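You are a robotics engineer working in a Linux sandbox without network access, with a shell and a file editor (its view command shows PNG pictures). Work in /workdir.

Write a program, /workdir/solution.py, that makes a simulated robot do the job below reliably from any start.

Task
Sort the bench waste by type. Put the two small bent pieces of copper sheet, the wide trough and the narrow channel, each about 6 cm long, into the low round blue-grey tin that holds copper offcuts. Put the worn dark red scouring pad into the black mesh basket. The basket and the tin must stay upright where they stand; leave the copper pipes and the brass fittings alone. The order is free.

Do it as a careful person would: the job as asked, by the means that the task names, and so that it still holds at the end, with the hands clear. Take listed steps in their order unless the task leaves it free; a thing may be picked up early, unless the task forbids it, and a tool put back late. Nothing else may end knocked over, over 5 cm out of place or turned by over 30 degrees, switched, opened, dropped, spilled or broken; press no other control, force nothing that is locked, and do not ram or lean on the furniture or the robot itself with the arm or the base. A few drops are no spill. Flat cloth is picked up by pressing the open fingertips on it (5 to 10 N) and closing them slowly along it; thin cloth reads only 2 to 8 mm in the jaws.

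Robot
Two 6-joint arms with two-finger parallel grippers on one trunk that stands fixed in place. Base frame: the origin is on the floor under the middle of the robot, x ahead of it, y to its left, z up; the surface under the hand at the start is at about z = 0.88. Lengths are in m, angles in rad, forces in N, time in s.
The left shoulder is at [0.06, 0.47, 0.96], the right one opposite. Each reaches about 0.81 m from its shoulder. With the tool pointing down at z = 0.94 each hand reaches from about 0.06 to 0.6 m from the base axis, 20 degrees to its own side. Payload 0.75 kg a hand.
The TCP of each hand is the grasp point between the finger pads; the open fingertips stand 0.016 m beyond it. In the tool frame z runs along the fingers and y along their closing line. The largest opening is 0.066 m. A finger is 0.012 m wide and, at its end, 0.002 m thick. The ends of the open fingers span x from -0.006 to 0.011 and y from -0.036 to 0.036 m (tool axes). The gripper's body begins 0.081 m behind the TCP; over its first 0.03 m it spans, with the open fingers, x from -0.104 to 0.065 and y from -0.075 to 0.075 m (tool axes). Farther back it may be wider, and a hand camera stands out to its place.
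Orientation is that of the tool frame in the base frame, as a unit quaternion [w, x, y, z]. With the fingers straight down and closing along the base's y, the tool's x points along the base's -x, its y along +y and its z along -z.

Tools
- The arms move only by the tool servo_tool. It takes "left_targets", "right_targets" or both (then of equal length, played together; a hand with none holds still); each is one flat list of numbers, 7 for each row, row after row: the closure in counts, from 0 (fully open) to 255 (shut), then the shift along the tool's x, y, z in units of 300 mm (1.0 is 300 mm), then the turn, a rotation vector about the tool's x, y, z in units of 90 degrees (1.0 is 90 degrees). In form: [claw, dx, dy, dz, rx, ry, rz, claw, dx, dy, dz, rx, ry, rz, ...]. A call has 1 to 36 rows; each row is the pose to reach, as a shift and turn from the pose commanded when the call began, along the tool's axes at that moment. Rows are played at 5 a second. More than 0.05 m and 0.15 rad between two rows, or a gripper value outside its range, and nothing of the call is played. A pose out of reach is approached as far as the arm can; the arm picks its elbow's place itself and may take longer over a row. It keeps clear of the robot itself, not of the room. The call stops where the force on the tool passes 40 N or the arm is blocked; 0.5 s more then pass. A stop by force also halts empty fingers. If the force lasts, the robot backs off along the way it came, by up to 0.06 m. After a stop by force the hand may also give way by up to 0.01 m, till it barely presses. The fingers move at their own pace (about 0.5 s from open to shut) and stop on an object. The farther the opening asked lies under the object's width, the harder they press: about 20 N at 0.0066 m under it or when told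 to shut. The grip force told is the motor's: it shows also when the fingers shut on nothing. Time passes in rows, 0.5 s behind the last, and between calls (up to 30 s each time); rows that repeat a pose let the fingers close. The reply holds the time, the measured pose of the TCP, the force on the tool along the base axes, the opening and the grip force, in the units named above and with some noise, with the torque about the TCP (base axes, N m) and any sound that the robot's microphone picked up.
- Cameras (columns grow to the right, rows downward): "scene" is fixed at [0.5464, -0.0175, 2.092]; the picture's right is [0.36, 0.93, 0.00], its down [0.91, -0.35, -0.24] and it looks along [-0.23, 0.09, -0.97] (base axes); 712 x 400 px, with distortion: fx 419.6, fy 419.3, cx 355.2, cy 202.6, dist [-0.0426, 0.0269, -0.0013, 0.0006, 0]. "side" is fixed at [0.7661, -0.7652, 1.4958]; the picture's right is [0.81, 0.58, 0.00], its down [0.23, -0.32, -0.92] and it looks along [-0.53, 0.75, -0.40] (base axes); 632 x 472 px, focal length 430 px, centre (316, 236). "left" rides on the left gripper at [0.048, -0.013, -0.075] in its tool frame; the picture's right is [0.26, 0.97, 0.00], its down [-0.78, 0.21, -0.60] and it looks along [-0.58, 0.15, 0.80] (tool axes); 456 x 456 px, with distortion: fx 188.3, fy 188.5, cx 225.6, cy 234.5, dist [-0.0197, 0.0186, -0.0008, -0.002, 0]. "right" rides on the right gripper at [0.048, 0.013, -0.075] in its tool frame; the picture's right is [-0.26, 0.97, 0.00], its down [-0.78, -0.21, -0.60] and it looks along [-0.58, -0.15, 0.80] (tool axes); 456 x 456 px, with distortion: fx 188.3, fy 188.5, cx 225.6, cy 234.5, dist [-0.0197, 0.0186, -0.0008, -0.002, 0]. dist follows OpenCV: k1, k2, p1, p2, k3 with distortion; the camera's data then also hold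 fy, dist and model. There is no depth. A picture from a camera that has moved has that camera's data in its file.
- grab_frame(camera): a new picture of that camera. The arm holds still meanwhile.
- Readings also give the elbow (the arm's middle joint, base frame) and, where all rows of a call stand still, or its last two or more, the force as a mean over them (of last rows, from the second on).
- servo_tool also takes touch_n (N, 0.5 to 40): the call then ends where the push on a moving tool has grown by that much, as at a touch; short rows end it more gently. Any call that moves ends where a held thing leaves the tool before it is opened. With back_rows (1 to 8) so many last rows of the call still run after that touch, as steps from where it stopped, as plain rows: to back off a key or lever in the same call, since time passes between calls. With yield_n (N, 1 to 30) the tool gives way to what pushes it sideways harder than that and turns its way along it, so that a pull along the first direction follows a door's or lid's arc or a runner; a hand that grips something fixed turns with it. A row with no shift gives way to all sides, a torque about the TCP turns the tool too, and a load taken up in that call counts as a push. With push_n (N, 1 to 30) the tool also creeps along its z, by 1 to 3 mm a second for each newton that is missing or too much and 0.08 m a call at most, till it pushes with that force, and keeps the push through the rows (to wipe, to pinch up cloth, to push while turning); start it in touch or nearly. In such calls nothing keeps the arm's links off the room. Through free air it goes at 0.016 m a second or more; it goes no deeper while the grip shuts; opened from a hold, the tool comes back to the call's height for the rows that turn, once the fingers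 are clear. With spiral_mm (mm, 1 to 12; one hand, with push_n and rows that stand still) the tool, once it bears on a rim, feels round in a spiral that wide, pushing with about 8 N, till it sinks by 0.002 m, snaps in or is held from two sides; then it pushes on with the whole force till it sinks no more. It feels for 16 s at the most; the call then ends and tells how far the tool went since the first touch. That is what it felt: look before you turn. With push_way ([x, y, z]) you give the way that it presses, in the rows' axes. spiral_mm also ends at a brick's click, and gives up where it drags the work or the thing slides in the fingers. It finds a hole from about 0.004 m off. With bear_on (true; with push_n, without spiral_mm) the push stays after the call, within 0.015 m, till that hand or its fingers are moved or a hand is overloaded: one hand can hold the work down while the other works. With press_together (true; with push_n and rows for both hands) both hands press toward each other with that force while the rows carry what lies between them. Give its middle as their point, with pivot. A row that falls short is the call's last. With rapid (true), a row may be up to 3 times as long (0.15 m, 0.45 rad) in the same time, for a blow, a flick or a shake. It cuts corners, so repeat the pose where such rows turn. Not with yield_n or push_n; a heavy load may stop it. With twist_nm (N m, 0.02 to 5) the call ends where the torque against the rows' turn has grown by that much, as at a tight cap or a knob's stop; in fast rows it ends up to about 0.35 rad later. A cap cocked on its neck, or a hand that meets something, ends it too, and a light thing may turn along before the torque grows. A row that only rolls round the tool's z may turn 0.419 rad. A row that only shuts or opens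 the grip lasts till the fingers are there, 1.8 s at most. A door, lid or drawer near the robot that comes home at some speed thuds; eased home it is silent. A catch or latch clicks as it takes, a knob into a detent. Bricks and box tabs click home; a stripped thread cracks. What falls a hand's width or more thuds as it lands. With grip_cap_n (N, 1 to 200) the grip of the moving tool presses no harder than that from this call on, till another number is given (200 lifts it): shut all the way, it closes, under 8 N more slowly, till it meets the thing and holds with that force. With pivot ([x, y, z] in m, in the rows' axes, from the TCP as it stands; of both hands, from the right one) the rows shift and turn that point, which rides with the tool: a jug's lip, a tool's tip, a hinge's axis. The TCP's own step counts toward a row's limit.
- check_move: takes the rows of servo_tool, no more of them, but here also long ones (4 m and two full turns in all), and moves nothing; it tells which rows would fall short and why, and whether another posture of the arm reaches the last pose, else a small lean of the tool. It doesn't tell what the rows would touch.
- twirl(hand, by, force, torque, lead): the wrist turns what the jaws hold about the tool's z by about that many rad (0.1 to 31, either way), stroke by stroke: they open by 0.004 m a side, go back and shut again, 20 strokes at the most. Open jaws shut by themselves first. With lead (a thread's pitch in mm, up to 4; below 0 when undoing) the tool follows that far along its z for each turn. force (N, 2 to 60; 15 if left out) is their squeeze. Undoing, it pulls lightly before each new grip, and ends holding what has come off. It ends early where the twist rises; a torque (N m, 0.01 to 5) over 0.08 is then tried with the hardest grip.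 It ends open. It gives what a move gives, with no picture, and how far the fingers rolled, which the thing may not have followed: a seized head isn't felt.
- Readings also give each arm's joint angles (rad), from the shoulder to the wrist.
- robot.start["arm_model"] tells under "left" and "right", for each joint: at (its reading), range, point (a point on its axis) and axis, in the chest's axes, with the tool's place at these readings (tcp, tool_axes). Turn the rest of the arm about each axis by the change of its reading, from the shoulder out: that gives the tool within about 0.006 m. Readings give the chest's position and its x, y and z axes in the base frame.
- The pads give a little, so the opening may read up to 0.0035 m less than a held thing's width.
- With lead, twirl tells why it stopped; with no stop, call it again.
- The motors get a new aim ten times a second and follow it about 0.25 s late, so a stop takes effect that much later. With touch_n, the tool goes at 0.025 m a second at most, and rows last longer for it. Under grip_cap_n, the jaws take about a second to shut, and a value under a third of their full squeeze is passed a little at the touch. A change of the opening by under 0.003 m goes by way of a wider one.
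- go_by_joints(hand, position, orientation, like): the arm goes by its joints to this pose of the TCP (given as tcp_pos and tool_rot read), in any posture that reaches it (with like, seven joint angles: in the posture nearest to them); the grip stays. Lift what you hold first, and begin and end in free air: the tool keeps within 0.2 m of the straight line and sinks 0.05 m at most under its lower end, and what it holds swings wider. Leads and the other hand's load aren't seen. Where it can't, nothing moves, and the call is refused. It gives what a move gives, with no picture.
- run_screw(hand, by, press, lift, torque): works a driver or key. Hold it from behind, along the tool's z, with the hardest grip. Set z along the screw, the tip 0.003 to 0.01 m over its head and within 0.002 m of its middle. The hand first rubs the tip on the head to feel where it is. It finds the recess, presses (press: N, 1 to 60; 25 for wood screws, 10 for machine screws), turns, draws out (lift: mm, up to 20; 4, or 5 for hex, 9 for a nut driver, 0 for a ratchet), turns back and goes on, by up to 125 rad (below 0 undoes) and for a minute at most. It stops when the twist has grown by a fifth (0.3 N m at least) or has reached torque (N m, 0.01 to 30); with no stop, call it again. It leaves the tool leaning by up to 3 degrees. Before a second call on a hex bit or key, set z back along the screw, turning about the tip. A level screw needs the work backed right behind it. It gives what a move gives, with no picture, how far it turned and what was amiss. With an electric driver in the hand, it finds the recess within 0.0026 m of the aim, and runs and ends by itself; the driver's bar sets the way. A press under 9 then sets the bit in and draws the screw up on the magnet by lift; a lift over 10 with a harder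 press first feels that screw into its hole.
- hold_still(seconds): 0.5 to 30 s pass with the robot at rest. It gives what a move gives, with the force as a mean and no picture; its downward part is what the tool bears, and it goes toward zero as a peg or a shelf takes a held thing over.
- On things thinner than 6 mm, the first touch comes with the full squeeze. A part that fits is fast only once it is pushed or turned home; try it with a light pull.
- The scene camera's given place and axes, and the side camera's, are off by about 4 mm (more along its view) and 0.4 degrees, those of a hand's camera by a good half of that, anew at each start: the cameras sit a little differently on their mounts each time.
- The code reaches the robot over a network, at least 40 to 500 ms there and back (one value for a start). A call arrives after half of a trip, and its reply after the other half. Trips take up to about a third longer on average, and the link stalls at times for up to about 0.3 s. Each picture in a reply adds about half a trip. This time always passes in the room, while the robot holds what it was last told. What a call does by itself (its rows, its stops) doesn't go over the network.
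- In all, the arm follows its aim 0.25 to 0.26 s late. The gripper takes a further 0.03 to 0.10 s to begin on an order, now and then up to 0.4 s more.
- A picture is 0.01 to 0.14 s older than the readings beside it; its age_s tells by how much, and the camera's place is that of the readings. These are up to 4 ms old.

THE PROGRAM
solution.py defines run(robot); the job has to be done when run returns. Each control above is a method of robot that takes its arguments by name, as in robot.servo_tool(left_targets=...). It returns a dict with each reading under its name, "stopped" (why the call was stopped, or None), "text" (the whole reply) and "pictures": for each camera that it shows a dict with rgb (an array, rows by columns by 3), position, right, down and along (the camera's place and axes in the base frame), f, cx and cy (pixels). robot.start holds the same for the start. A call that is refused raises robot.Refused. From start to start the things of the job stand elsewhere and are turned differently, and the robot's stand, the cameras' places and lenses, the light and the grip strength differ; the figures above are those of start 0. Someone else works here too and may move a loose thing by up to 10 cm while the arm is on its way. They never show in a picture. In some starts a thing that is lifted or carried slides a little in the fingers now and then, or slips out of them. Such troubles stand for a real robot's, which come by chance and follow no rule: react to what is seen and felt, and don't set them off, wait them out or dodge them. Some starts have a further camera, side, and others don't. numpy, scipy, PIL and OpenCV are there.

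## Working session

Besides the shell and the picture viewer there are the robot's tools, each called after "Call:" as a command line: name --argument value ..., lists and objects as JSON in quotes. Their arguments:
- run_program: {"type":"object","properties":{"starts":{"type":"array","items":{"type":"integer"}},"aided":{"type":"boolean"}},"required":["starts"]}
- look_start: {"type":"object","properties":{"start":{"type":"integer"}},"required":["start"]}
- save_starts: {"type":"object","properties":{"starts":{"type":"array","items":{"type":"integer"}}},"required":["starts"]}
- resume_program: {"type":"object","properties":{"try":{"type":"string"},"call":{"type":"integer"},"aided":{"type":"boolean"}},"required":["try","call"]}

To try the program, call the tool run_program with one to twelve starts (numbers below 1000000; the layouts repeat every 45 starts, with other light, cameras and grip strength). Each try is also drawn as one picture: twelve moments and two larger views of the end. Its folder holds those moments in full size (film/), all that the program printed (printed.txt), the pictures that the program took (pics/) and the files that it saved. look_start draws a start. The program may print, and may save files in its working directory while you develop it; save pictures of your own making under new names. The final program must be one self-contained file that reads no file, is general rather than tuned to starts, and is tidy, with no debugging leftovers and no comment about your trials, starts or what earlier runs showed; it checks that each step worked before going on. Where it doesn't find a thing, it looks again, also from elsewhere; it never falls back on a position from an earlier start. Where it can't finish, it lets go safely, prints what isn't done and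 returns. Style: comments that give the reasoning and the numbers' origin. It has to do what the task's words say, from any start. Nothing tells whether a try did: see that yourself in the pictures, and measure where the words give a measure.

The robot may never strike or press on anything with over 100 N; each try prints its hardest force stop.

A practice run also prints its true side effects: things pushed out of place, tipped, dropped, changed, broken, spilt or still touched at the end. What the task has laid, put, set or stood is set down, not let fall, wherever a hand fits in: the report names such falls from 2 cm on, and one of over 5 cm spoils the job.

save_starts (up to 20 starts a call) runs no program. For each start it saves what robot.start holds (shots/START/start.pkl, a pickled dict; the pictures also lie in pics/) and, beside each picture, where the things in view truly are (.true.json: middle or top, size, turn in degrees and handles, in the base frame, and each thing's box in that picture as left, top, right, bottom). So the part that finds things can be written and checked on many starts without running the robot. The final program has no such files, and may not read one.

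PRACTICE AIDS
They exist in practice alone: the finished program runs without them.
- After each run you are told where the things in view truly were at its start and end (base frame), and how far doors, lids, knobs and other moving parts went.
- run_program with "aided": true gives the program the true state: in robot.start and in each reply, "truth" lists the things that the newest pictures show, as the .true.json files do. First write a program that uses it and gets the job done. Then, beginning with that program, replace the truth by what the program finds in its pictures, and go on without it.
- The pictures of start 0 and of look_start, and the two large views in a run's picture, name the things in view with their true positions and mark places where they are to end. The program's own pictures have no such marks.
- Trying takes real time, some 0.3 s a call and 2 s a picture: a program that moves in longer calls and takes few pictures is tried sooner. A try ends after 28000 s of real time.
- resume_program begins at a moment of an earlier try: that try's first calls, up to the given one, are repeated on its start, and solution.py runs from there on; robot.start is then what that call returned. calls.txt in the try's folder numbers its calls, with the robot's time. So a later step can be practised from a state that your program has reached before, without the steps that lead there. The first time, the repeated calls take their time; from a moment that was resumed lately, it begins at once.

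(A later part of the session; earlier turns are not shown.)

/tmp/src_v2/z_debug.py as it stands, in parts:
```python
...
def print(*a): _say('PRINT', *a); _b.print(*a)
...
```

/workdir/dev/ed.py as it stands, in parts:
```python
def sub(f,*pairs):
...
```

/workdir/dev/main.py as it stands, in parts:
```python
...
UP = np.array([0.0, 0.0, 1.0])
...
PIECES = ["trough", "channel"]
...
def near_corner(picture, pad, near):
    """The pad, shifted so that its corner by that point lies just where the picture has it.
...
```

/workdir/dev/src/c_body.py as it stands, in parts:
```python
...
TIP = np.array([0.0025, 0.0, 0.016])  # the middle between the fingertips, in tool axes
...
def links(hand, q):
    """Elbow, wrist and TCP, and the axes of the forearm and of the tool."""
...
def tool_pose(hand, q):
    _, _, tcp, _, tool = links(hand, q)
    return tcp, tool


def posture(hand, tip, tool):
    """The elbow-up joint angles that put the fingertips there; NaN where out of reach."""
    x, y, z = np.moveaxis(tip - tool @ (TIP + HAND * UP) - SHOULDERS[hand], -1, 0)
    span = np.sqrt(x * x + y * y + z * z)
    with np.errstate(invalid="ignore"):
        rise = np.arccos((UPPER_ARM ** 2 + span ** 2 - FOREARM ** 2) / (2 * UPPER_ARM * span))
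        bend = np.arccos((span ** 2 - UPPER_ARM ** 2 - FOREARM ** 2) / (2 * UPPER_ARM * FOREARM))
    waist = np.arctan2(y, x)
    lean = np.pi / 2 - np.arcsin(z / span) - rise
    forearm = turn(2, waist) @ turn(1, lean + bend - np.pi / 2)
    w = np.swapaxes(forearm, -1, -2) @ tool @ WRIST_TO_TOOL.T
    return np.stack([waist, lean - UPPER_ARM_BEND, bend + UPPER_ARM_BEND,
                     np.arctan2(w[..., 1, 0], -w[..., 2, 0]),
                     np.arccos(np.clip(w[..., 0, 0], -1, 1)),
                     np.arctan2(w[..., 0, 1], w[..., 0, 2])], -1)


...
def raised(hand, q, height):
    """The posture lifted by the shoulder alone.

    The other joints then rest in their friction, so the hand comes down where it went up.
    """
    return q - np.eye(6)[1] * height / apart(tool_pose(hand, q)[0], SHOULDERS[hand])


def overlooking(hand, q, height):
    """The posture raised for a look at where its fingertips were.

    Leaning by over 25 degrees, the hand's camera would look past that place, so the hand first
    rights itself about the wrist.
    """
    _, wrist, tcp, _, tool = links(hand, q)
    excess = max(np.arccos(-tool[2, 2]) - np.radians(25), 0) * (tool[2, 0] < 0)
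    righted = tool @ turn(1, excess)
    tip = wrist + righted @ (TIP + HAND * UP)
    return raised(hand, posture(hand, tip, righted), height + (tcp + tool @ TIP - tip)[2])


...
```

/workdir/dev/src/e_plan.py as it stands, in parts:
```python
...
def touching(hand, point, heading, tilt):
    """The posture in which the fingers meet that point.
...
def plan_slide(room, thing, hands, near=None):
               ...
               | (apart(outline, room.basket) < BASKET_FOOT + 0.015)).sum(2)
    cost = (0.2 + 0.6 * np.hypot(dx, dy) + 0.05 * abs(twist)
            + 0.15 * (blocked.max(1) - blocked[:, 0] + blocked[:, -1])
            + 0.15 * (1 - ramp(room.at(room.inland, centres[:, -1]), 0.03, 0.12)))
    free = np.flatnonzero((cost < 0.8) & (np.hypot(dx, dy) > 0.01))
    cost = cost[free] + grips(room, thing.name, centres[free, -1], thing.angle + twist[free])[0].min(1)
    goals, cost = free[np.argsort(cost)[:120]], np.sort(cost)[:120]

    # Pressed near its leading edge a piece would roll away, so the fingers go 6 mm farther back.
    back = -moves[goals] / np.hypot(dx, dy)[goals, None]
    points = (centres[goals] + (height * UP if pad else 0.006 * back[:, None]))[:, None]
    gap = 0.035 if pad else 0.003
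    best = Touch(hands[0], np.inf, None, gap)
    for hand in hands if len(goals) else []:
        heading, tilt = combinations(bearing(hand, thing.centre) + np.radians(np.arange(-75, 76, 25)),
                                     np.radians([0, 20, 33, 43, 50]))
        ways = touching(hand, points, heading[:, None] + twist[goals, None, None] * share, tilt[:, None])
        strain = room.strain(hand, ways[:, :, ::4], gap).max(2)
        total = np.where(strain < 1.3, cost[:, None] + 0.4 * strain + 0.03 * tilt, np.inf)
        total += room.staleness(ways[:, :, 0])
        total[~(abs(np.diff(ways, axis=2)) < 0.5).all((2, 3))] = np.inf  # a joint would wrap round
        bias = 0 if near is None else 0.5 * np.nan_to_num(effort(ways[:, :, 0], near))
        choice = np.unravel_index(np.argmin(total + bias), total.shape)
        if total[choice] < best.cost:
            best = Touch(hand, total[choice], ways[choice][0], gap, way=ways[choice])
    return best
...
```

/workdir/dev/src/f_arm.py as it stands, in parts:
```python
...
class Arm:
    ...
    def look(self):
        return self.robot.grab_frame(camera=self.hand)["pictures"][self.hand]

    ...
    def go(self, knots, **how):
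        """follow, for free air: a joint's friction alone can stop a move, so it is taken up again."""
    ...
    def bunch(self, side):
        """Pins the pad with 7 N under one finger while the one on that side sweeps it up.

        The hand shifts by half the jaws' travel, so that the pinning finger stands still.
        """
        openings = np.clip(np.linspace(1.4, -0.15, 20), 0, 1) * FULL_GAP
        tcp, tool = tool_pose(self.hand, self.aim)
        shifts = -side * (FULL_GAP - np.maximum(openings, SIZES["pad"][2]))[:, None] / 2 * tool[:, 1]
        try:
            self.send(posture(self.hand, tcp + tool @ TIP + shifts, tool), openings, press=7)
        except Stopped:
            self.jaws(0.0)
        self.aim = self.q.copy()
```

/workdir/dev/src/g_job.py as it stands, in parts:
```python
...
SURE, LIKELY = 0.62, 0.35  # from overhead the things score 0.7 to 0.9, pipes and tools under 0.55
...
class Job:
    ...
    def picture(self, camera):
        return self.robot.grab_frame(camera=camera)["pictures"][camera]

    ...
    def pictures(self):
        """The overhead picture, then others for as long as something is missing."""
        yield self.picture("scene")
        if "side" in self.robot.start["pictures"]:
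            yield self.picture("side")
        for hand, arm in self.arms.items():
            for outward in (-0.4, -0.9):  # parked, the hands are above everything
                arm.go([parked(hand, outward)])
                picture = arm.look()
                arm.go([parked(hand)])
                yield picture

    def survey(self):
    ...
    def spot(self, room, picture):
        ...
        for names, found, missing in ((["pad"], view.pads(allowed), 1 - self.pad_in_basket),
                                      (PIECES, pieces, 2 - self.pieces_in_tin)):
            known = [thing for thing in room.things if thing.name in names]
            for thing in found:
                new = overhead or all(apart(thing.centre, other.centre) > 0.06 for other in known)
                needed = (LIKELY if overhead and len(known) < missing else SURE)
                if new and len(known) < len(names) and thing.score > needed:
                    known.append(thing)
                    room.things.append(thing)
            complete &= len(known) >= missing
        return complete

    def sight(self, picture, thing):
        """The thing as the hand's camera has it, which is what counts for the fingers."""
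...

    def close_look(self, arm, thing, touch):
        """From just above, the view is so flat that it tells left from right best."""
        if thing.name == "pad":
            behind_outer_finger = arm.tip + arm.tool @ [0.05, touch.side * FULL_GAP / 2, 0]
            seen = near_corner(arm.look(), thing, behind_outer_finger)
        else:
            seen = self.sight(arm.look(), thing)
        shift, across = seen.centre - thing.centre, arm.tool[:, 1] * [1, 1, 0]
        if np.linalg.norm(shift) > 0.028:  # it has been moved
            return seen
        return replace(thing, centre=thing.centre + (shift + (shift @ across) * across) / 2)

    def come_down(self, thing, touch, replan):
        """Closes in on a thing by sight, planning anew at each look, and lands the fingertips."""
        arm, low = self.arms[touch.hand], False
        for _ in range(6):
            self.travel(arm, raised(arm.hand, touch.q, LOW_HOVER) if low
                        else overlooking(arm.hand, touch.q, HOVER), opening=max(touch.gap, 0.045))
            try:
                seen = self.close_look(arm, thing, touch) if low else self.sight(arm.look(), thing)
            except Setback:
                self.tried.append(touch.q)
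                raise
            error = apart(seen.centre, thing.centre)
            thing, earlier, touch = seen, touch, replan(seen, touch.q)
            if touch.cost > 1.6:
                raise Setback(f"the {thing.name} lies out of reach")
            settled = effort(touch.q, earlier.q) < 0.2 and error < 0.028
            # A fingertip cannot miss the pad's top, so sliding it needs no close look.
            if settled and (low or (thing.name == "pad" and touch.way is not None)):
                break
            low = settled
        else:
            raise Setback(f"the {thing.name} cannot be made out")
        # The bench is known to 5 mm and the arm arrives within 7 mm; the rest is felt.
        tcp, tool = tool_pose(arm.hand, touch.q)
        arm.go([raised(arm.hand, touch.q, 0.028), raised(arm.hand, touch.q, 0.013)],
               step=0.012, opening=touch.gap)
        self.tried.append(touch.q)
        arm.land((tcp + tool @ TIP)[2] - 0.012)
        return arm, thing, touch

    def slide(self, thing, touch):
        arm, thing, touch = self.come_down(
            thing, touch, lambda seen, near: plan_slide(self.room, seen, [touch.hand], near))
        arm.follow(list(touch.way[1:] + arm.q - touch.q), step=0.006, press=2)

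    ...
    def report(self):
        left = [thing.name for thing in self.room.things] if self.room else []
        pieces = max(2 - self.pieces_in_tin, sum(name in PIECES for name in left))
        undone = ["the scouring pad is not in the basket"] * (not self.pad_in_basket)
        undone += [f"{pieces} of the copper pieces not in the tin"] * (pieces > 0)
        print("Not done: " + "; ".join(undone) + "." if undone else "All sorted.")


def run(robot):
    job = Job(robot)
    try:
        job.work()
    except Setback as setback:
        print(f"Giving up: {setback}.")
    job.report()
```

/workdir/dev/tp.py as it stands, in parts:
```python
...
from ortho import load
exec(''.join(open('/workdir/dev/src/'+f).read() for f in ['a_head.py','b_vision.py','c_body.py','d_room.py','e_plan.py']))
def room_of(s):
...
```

```bash
cd /workdir/dev; PYTHONPATH=. python3 - <<'E'
from ed import sub
sub('e_plan.py',
('    # Pressed near its leading edge','    gap = 0.035 if pad'),
'''    # Pressed near its leading edge a piece would roll away, so the fingers go 6 mm farther back,
    # and leaning ones up to 12 mm, so that their slanting underside hooks it.
    back = -moves[goals, None, None] / np.hypot(dx, dy)[goals, None, None, None]
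''',
'''        ways = touching(hand, points, heading[:, None] + twist[goals, None, None] * share, tilt[:, None])
''','''        offset = height * UP if pad else (0.006 + 0.008 * np.sin(tilt))[:, None, None] * back
        ways = touching(hand, centres[goals, None] + offset,
                        heading[:, None] + twist[goals, None, None] * share, tilt[:, None])
''')
sub('c_body.py','''def posture(hand, tip, tool):''','''def tip_at(hand, q):
    tcp, tool = tool_pose(hand, q)
    return tcp + tool @ TIP


def posture(hand, tip, tool):''',
'''    _, wrist, tcp, _, tool = links(hand, q)
    excess''','''    _, wrist, _, _, tool = links(hand, q)
    excess''','height + (tcp + tool @ TIP - tip)[2])','height + (tip_at(hand, q) - tip)[2])')
sub('f_arm.py','''        tcp, tool = tool_pose(self.hand, self.aim)
        shifts''','''        tip, tool = tip_at(self.hand, self.aim), tool_pose(self.hand, self.aim)[1]
        shifts''','tcp + tool @ TIP + shifts','tip + shifts')
sub('g_job.py',
'''                    room.things.append(thing)
''','''                    # The other cameras look aslant, so what they find counts as unconfirmed.
                    room.things.append(thing if overhead else replace(thing, score=LIKELY))
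''',
'def close_look(self, arm, thing, touch):','def close_look(self, picture, arm, thing, touch):',
'near_corner(arm.look(), thing,','near_corner(picture, thing,',
'''            seen = self.sight(arm.look(), thing)
        shift''','''            seen = self.sight(picture, thing)
        shift''',
'''            try:
                seen = self.close_look(arm, thing, touch) if low else self.sight(arm.look(), thing)
''','''            picture = arm.look()
            try:
                seen = self.close_look(picture, arm, thing, touch) if low else self.sight(picture, thing)
''',
('        # The bench is known to 5 mm','    def slide('),
'''        self.tried.append(touch.q)
        self.land(arm, touch, 0.028)
        if thing.name in PIECES and touch.way is None:
            # A stretched arm sags up to 0.01 m more than it reads. If the bench is met early, the
            # camera was that much lower, and the piece is nearer than it seemed.
            tip, sightline = tip_at(arm.hand, touch.q), np.asarray(picture["position"]) - thing.centre
            shift = sightline * (arm.tip[2] - tip[2]) / sightline[2]
            corrected = posture(arm.hand, tip + shift, tool_pose(arm.hand, touch.q)[1])
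            if np.hypot(*shift[:2]) > 0.006 and np.isfinite(corrected).all():
                touch = replace(touch, q=corrected)
                self.land(arm, touch, 0.02)
        return arm, thing, touch

    @staticmethod
    def land(arm, touch, height):
        """The bench is known to 5 mm and the arm arrives within 7 mm; the rest is felt."""
        arm.go([raised(arm.hand, touch.q, height), raised(arm.hand, touch.q, 0.013)],
               step=0.012, opening=touch.gap)
        arm.land(tip_at(arm.hand, touch.q)[2] - 0.012)

''',
('        left = [thing.name','\n\ndef run('),
'''        lying = [thing.name for thing in self.room.things] if self.room else []
        undone = [f"the {name} still lies on the bench" for name in lying]
        if not self.pad_in_basket and "pad" not in lying:
            undone.append("the pad is seen neither in the basket nor on the bench")
        if self.pieces_in_tin + sum(name in PIECES for name in lying) < len(PIECES):
            undone.append("a copper piece was not set down in the tin, nor is it seen on the bench")
        print("Not done: " + "; ".join(undone) + "." if undone else "All sorted.")
''')
E
sh build.sh; python3 /tmp/smoke.py 2>&1 | tail -12 | cut -c1-200
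```

```text
1173 ../main.py
channel 0.79450846 0.42450987509951377 0.28091836990153296 1.7938294410705566
19 (array([0.429, 0.239, 0.88 ]), np.float32(0.8967322)) [0.43 0.24 0.88]
[Thing(name='pad', centre=array([ 0.445, -0.025,  0.88 ]), angle=np.float32(1.5707964), score=np.float64(0.8274948392307941)), Thing(name='channel', centre=array([ 0.5425, -0.145 ,  0.88  ]), angle=np
pad 0.8274948392307941 0.015707963267948953 0.24117993877991478 5.578965902328491
channel 0.8360672 0.01831341077494822 0.23691850968133707 1.1916487216949463
trough 0.81214666 0.6898463281691052 0.47354317634913695 0.478670597076416
19 (array([0.4065, 0.2565, 0.88  ]), np.float32(0.76175004)) [0.4075 0.2575 0.88  ]
[Thing(name='pad', centre=array([ 0.4875, -0.0875,  0.88  ]), angle=np.float32(1.4056478), score=np.float64(0.8381853579482876)), Thing(name='trough', centre=array([ 0.6125, -0.005 ,  0.88  ]), angle=
pad 0.8381853579482876 0.15141590115091447 0.26809024199857656 2.1164889335632324
trough 0.91339284 0.8340715813032903 0.5397344141585293 0.4957578182220459
channel 0.8384364 0.15130849950167163 0.30144006413522556 0.456453800201416
18 (array([0.457 , 0.2015, 0.88  ]), np.float32(0.7852201)) [0.455  0.2025 0.88  ]
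```

Call:
run_program --starts '[7,14,17,21,22,28]' --aided true

```text
start 7: the program ran to its end; ended at 291 s after 189 calls; force stops 0; side effects: none; picture: runs/024_start7/film.png
truly, at the start (base frame, m): copper trough middle [0.526, -0.034, 0.884], turned 5.0 degrees; scrap tin middle [0.252, -0.241, 0.903], turned 126.0 degrees; copper channel middle [0.556, -0.131, 0.884], turned 84.0 degrees; scouring pad middle [0.399, -0.067, 0.886]; waste paper basket middle [0.381, 0.228, 1.025], turned 28.0 degrees; wire brush middle [0.26, 0.57, 0.9], turned -88.0 degrees; copper boiler plate middle [0.499, 0.51, 0.883], turned -90.0 degrees; pipe offcut middle [0.238, -0.251, 0.887], turned 126.0 degrees; pipe offcut middle [0.251, -0.241, 0.887], turned 126.0 degrees; pipe offcut middle [0.265, -0.231, 0.887], turned 126.0 degrees; union nut on the bent pipe middle [0.525, -0.314, 0.885], turned -90.0 degrees; steel parts tray middle [0.54, -0.61, 0.891], turned 0.0 degrees; union nut on the gauge pipe middle [0.483, -0.256, 0.886], turned -89.0 degrees; steel cab side middle [0.497, 0.68, 0.881], turned -90.0 degrees; timer dial middle [0.621, 0.536, 0.918], turned to 0.0 degrees (shut 0.0, open 120.0); bent copper pipe middle [0.56, -0.333, 0.887], turned -90.0 degrees
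truly, at the end (base frame, m): copper trough middle [0.249, -0.236, 0.893], turned 4.0 degrees; scrap tin middle [0.252, -0.241, 0.903], turned 127.0 degrees; copper channel middle [0.25, -0.246, 0.895], turned 51.0 degrees; scouring pad middle [0.359, 0.264, 0.89]; waste paper basket middle [0.381, 0.228, 1.025], turned 28.0 degrees; wire brush middle [0.26, 0.57, 0.9], turned -88.0 degrees; copper boiler plate middle [0.499, 0.51, 0.883], turned -90.0 degrees; steel cab side middle [0.497, 0.68, 0.881], turned -90.0 degrees; pen middle [0.3, -0.83, 0.885], turned -85.0 degrees; vice jaw middle [0.214, 0.9, 0.948], slid to 0.0 (shut 0.0, open 0.08); index card middle [0.385, -0.815, 0.88], turned -87.0 degrees; steel parts tray middle [0.54, -0.61, 0.891], turned 0.0 degrees; pump lever middle [0.584, -0.83, 1.033], turned to -0.0 degrees (shut 0.0, open 30.0)
truly, parts that move: timer dial turns from 0 (shut) to 120 (open) degrees: 0 at the start, 0 to 0 on the way, 0 at the end; vice jaw slides from 0 (shut) to 80 (open) mm: 0 at the start, 0 to 0 on the way, 0 at the end; pump lever turns from 0 (shut) to 30 (open) degrees: -0 at the start, -0 to -0 on the way, -0 at the end; bath lid turns from 0 (shut) to 105 (open) degrees: -0 at the start, -0 to -0 on the way, -0 at the end; valve adjuster turns from -180 (shut) to 180 (open) degrees: 0 at the start, 0 to 0 on the way, -0 at the end; valve adjuster turns from -180 (shut) to 180 (open) degrees: 0 at the start, 0 to 0 on the way, 0 at the end; valve adjuster turns from -180 (shut) to 180 (open) degrees: -0 at the start, -0 to -0 on the way, -0 at the end; valve spindle slides from 0 (shut) to 2 (open) mm: -0 at the start, -0 to -0 on the way, -0 at the end
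Carrying the channel: stopped in row 4 (right hand): the held thing left the tool; the commanded pose is now the measured one.
Looking again: the channel is not in the hand.
Carrying the channel: stopped in row 4 (right hand): the held thing left the tool; the commanded pose is now the measured one.
Looking again: the channel is not in the hand.
Carrying the channel: stopped in row 4 (right hand): the held thing left the tool; the commanded pose is now the measured one.
Carrying the channel: stopped in row 4 (right hand): the held thing left the tool; the commanded pose is now the measured one.
Looking again: the channel is not in the hand.
All sorted.

start 14: the program ran to its end; ended at 248 s after 156 calls; force stops 0; side effects: none; picture: runs/024_start14/film.png
truly, at the start (base frame, m): copper trough middle [0.508, -0.049, 0.884], turned -88.0 degrees; scrap tin middle [0.256, -0.245, 0.903], turned 52.0 degrees; copper channel middle [0.464, 0.021, 0.884], turned -39.0 degrees; scouring pad middle [0.313, 0.023, 0.886]; waste paper basket middle [0.383, 0.255, 1.025], turned -177.0 degrees; wire brush middle [0.26, 0.62, 0.9], turned -88.0 degrees; pipe offcut middle [0.269, -0.255, 0.887], turned 52.0 degrees; copper boiler plate middle [0.499, 0.56, 0.883], turned -90.0 degrees; pipe offcut middle [0.256, -0.244, 0.887], turned 52.0 degrees; pipe offcut middle [0.242, -0.234, 0.887], turned 52.0 degrees; steel parts tray middle [0.54, -0.56, 0.891], turned 0.0 degrees; pen middle [0.3, -0.78, 0.885], turned -85.0 degrees; index card middle [0.385, -0.765, 0.88], turned -87.0 degrees; timer dial middle [0.621, 0.586, 0.918], turned to 0.0 degrees (shut 0.0, open 120.0); union nut on the gauge pipe middle [0.483, -0.206, 0.886],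 turned -89.0 degrees; steel cab side middle [0.497, 0.73, 0.881], turned -90.0 degrees
truly, at the end (base frame, m): copper trough middle [0.263, -0.244, 0.894], turned -52.0 degrees; scrap tin middle [0.256, -0.245, 0.903], turned 52.0 degrees; copper channel middle [0.254, -0.252, 0.895], turned -2.0 degrees; scouring pad middle [0.384, 0.259, 0.919]; waste paper basket middle [0.383, 0.255, 1.025], turned -177.0 degrees; wire brush middle [0.26, 0.62, 0.9], turned -88.0 degrees; pen middle [0.3, -0.78, 0.885], turned -85.0 degrees; copper boiler plate middle [0.499, 0.56, 0.883], turned -90.0 degrees; index card middle [0.385, -0.765, 0.88], turned -87.0 degrees; pump lever middle [0.584, -0.78, 1.033], turned to -0.0 degrees (shut 0.0, open 30.0); steel cab side middle [0.497, 0.73, 0.881], turned -90.0 degrees; steel parts tray middle [0.54, -0.56, 0.891], turned 0.0 degrees
truly, parts that move: timer dial turns from 0 (shut) to 120 (open) degrees: 0 at the start, 0 to 0 on the way, 0 at the end; pump lever turns from 0 (shut) to 30 (open) degrees: -0 at the start, -0 to -0 on the way, -0 at the end; valve adjuster turns from -180 (shut) to 180 (open) degrees: 0 at the start, 0 to 0 on the way, -0 at the end; valve adjuster turns from -180 (shut) to 180 (open) degrees: 0 at the start, 0 to 0 on the way, 0 at the end; valve adjuster turns from -180 (shut) to 180 (open) degrees: -0 at the start, -0 to -0 on the way, -0 at the end; bath lid turns from 0 (shut) to 105 (open) degrees: -0 at the start, -0 to -0 on the way, -0 at the end
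All sorted.

start 17: the program ran to its end; ended at 477 s after 197 calls; force stops 1, the hardest at 40 N; side effects: floor plate was pushed out of place; bin was pushed out of place; picture: runs/024_start17/film.png
truly, at the start (base frame, m): copper trough middle [0.502, -0.011, 0.884], turned -101.0 degrees; scrap tin middle [0.288, -0.369, 0.903], turned 109.0 degrees; copper channel middle [0.483, -0.148, 0.884], turned -109.0 degrees; scouring pad middle [0.386, -0.126, 0.886]; waste paper basket middle [0.413, 0.195, 1.025], turned 12.0 degrees; wire brush middle [0.26, 0.52, 0.9], turned -88.0 degrees; pipe offcut middle [0.271, -0.374, 0.887], turned 109.0 degrees; pipe offcut middle [0.287, -0.369, 0.887], turned 109.0 degrees; pipe offcut middle [0.303, -0.363, 0.887], turned 109.0 degrees; copper boiler plate middle [0.499, 0.46, 0.883], turned -90.0 degrees; union nut on the bent pipe middle [0.525, -0.364, 0.885], turned -90.0 degrees; steel cab side middle [0.497, 0.63, 0.881], turned -90.0 degrees; pressure gauge middle [0.552, -0.317, 0.89], turned -89.0 degrees; bent copper pipe middle [0.56, -0.383, 0.887], turned -90.0 degrees; thick copper pipe middle [0.544, -0.295, 0.887], turned -90.0 degrees; timer dial middle [0.621, 0.486, 0.918], turned to 0.0 degrees (shut 0.0, open 120.0)
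truly, at the end (base frame, m): copper trough middle [0.661, -0.197, 0.884], turned -124.0 degrees; scrap tin middle [0.288, -0.369, 0.903], turned 109.0 degrees; copper channel middle [0.296, -0.365, 0.893], turned 79.0 degrees; scouring pad middle [0.533, -0.074, 0.89]; waste paper basket middle [0.578, -0.067, 1.025], turned 42.0 degrees; wire brush middle [0.26, 0.52, 0.9], turned -88.0 degrees; steel cab side middle [0.497, 0.63, 0.881], turned -90.0 degrees; copper boiler plate middle [0.499, 0.46, 0.883], turned -90.0 degrees; steel parts tray middle [0.54, -0.66, 0.891], turned 0.0 degrees
truly, parts that move: timer dial turns from 0 (shut) to 120 (open) degrees: 0 at the start, 0 to 0 on the way, 0 at the end; vice jaw slides from 0 (shut) to 80 (open) mm: 0 at the start, 0 to 0 on the way, 0 at the end; valve adjuster turns from -180 (shut) to 180 (open) degrees: 0 at the start, 0 to 0 on the way, 0 at the end; valve adjuster turns from -180 (shut) to 180 (open) degrees: -0 at the start, -0 to -0 on the way, -0 at the end; bath lid turns from 0 (shut) to 105 (open) degrees: -0 at the start, -0 to -0 on the way, -0 at the end; valve adjuster turns from -180 (shut) to 180 (open) degrees: 0 at the start, 0 to 0 on the way, -0 at the end; valve adjuster turns from -180 (shut) to 180 (open) degrees: 0 at the start, 0 to 0 on the way, -0 at the end; valve adjuster turns from -180 (shut) to 180 (open) degrees: 0 at the start, 0 to 0 on the way, -0 at the end
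Looking again: the pad lies out of reach.
Carrying the channel: stopped in row 4 (right hand): the held thing left the tool; the commanded pose is now the measured one.
Looking again: the channel is not in the hand.
Not done: the channel still lies on the bench.

start 21: the program ran to its end; ended at 186 s after 116 calls; force stops 0; side effects: none; picture: runs/024_start21/film.png
truly, at the start (base frame, m): copper trough middle [0.55, -0.174, 0.884], turned 91.0 degrees; scrap tin middle [0.371, -0.346, 0.903], turned 35.0 degrees; copper channel middle [0.504, -0.088, 0.884], turned 166.0 degrees; scouring pad middle [0.283, -0.163, 0.886]; waste paper basket middle [0.425, 0.107, 1.025], turned 12.0 degrees; wire brush middle [0.26, 0.52, 0.9], turned -88.0 degrees; pipe offcut middle [0.381, -0.359, 0.887], turned 35.0 degrees; pipe offcut middle [0.371, -0.345, 0.887], turned 35.0 degrees; pipe offcut middle [0.361, -0.331, 0.887], turned 35.0 degrees; copper boiler plate middle [0.499, 0.46, 0.883], turned -90.0 degrees; union nut on the bent pipe middle [0.525, -0.364, 0.885], turned -90.0 degrees; steel cab side middle [0.497, 0.63, 0.881], turned -90.0 degrees; pressure gauge middle [0.552, -0.317, 0.89], turned -89.0 degrees; bent copper pipe middle [0.56, -0.383, 0.887], turned -90.0 degrees; thick copper pipe middle [0.544, -0.295, 0.887], turned -90.0 degrees; timer dial middle [0.621, 0.486, 0.918], turned to 0.0 degrees (shut 0.0, open 120.0)
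truly, at the end (base frame, m): copper trough middle [0.367, -0.357, 0.893], turned 106.0 degrees; scrap tin middle [0.369, -0.347, 0.903], turned 35.0 degrees; copper channel middle [0.37, -0.338, 0.894], turned 87.0 degrees; scouring pad middle [0.413, 0.137, 0.89]; waste paper basket middle [0.425, 0.107, 1.025], turned 12.0 degrees; wire brush middle [0.26, 0.52, 0.9], turned -88.0 degrees; vice jaw middle [0.214, 0.85, 0.948], slid to 0.0 (shut 0.0, open 0.08); steel cab side middle [0.497, 0.63, 0.881], turned -90.0 degrees; pipe offcut middle [0.36, -0.332, 0.887], turned 34.0 degrees; copper boiler plate middle [0.499, 0.46, 0.883], turned -90.0 degrees; steel parts tray middle [0.54, -0.66, 0.891], turned 0.0 degrees
truly, parts that move: timer dial turns from 0 (shut) to 120 (open) degrees: 0 at the start, 0 to 0 on the way, 0 at the end; vice jaw slides from 0 (shut) to 80 (open) mm: 0 at the start, 0 to 0 on the way, 0 at the end; valve adjuster turns from -180 (shut) to 180 (open) degrees: -0 at the start, -0 to -0 on the way, -0 at the end; valve adjuster turns from -180 (shut) to 180 (open) degrees: 0 at the start, 0 to 0 on the way, 0 at the end; valve adjuster turns from -180 (shut) to 180 (open) degrees: -0 at the start, -0 to -0 on the way, -0 at the end; bath lid turns from 0 (shut) to 105 (open) degrees: -0 at the start, -0 to -0 on the way, -0 at the end; valve spindle slides from 0 (shut) to 2 (open) mm: -0 at the start, -0 to -0 on the way, -0 at the end; vice screw bar turns from 0 (shut) to 200 (open) degrees: 0 at the start, 0 to 0 on the way, 0 at the end
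All sorted.

start 22: the program ran to its end; ended at 319 s after 171 calls; force stops 0; side effects: none; picture: runs/024_start22/film.png
truly, at the start (base frame, m): copper trough middle [0.572, 0.208, 0.884], turned 148.0 degrees; scrap tin middle [0.433, -0.145, 0.903], turned -100.0 degrees; copper channel middle [0.593, 0.074, 0.884], turned 171.0 degrees; scouring pad middle [0.382, 0.173, 0.886]; waste paper basket middle [0.457, 0.476, 1.025], turned -5.0 degrees; pen middle [0.35, -0.63, 0.885], turned -85.0 degrees; index card middle [0.435, -0.615, 0.88], turned -87.0 degrees; wire brush middle [0.31, 0.77, 0.9], turned -88.0 degrees; pump lever middle [0.634, -0.63, 1.033], turned to -0.0 degrees (shut 0.0, open 30.0); rubber stamp middle [0.42, -0.75, 0.919], turned -80.0 degrees; steel parts tray middle [0.59, -0.41, 0.891], turned 0.0 degrees; blanking plug middle [0.645, -0.535, 0.916], turned -90.0 degrees; copper boiler plate middle [0.549, 0.71, 0.883], turned -90.0 degrees; pipe offcut middle [0.417, -0.143, 0.887], turned -100.0 degrees; pipe offcut middle [0.433, -0.145, 0.887], turned -100.0 degrees; pipe offcut middle [0.45, -0.148, 0.887], turned -100.0 degrees
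truly, at the end (base frame, m): copper trough middle [0.431, -0.144, 0.895], turned 74.0 degrees; scrap tin middle [0.433, -0.145, 0.903], turned -100.0 degrees; copper channel middle [0.423, -0.147, 0.896], turned 126.0 degrees; scouring pad middle [0.42, 0.501, 0.89]; waste paper basket middle [0.457, 0.476, 1.025], turned -5.0 degrees; pen middle [0.35, -0.63, 0.885], turned -85.0 degrees; wire brush middle [0.31, 0.77, 0.9], turned -88.0 degrees; index card middle [0.435, -0.615, 0.88], turned -87.0 degrees; rubber stamp middle [0.42, -0.75, 0.919], turned -80.0 degrees; pump lever middle [0.634, -0.63, 1.033], turned to -0.0 degrees (shut 0.0, open 30.0)
truly, parts that move: pump lever turns from 0 (shut) to 30 (open) degrees: -0 at the start, -0 to -0 on the way, -0 at the end; valve adjuster turns from -180 (shut) to 180 (open) degrees: 0 at the start, 0 to 0 on the way, -0 at the end; valve adjuster turns from -180 (shut) to 180 (open) degrees: 0 at the start, 0 to 0 on the way, 0 at the end; valve adjuster turns from -180 (shut) to 180 (open) degrees: -0 at the start, -0 to -0 on the way, -0 at the end; timer dial turns from 0 (shut) to 120 (open) degrees: 0 at the start, 0 to 0 on the way, 0 at the end; start button slides from 0 (shut) to 3 (open) mm: -0 at the start, -0 to -0 on the way, -0 at the end; bath lid turns from 0 (shut) to 105 (open) degrees: -0 at the start, -0 to -0 on the way, -0 at the end; valve lever turns from 0 (shut) to 60 (open) degrees: -0 at the start, -0 to -0 on the way, -0 at the end
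All sorted.

start 28: the program ran to its end; ended at 480 s after 163 calls; force stops 0; side effects: none; picture: runs/024_start28/film.png
truly, at the start (base frame, m): copper trough middle [0.527, 0.114, 0.884], turned -118.0 degrees; scrap tin middle [0.372, -0.189, 0.903], turned 13.0 degrees; copper channel middle [0.477, 0.026, 0.884], turned 115.0 degrees; scouring pad middle [0.272, 0.062, 0.886]; waste paper basket middle [0.346, 0.331, 1.025], turned -103.0 degrees; pen middle [0.3, -0.68, 0.885], turned -85.0 degrees; index card middle [0.385, -0.665, 0.88], turned -87.0 degrees; steel parts tray middle [0.54, -0.46, 0.891], turned 0.0 degrees; pump lever middle [0.584, -0.68, 1.033], turned to -0.0 degrees (shut 0.0, open 30.0); pipe offcut middle [0.376, -0.205, 0.887], turned 13.0 degrees; blanking plug middle [0.595, -0.585, 0.916], turned -90.0 degrees; copper boiler plate middle [0.499, 0.66, 0.883], turned -90.0 degrees; pipe offcut middle [0.372, -0.188, 0.887], turned 13.0 degrees; wire brush middle [0.26, 0.72, 0.9], turned -88.0 degrees; pipe offcut middle [0.368, -0.172, 0.887], turned 13.0 degrees; rubber stamp middle [0.37, -0.8, 0.919], turned -80.0 degrees
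truly, at the end (base frame, m): copper trough middle [0.527, 0.114, 0.884], turned -118.0 degrees; scrap tin middle [0.372, -0.189, 0.903], turned 13.0 degrees; copper channel middle [0.477, 0.026, 0.884], turned 115.0 degrees; scouring pad middle [0.312, 0.299, 0.89]; waste paper basket middle [0.346, 0.331, 1.025], turned -103.0 degrees; wire brush middle [0.26, 0.72, 0.9], turned -88.0 degrees; pen middle [0.3, -0.68, 0.885], turned -85.0 degrees; index card middle [0.385, -0.665, 0.88], turned -87.0 degrees; rubber stamp middle [0.37, -0.8, 0.919], turned -80.0 degrees; copper boiler plate middle [0.499, 0.66, 0.883], turned -90.0 degrees; blanking plug middle [0.595, -0.585, 0.916], turned -90.0 degrees
truly, parts that move: pump lever turns from 0 (shut) to 30 (open) degrees: -0 at the start, -0 to -0 on the way, -0 at the end; valve adjuster turns from -180 (shut) to 180 (open) degrees: -0 at the start, -0 to -0 on the way, -0 at the end; valve adjuster turns from -180 (shut) to 180 (open) degrees: 0 at the start, 0 to 0 on the way, 0 at the end; valve adjuster turns from -180 (shut) to 180 (open) degrees: -0 at the start, -0 to -0 on the way, -0 at the end
Carrying the pad: stopped in row 5 (left hand): the held thing left the tool; the commanded pose is now the measured one.
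Looking again: the pad is not in the hand.
Looking again: the trough lies out of reach.
Looking again: the trough lies out of reach.
Looking again: the trough lies out of reach.
Looking again: the trough lies out of reach.
Looking again: the trough lies out of reach.
Looking again: the trough lies out of reach.
Looking again: the trough lies out of reach.
Looking again: the trough lies out of reach.
Looking again: the trough lies out of reach.
Looking again: the trough lies out of reach.
Looking again: the trough lies out of reach.
Looking again: the trough lies out of reach.
Looking again: the trough lies out of reach.
Looking again: the trough lies out of reach.
Looking again: the trough lies out of reach.
Looking again: the trough lies out of reach.
Not done: the trough still lies on the bench; the channel still lies on the bench.
```

```bash
cd /workdir; ls; ls runs | tail -12; cat dev/lg.sh; wc -l dev/src/*
```

```text
__pycache__
dev
pics
runs
shots
solution.py
start0
view
023_start10
023_start18
023_start20
023_start27
023_start7
023_start8
024_start14
024_start17
024_start21
024_start22
024_start28
024_start7
#!/bin/sh
# lg.sh RUNDIR [from] [to]
awk -v a=${2:-0} -v b=${3:-9999} '$1+0>=a && $1+0<=b' /workdir/runs/$1/log.txt | grep -v -e route -e 'pads \[\]' -e find_basket -e '== survey' -e find_tin -e 'pic scene' -e ' go \[[^]]* 1\.[12]' | sed 's/ tin \[[^]]*\]//; s/ basket \[[^]]*\]//; s/ dq \[[^]]*\]//; s/ q\[[^]]*\]//; s/; the commanded.*//; s/ pad \[[^]]*\]//; s/  */ /g' | cut -c1-140
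   63 dev/src/a_head.py
  219 dev/src/b_vision.py
  121 dev/src/c_body.py
  109 dev/src/d_room.py
  171 dev/src/e_plan.py
  150 dev/src/f_arm.py
  340 dev/src/g_job.py
   84 dev/src/z_debug.py
 1257 total
```

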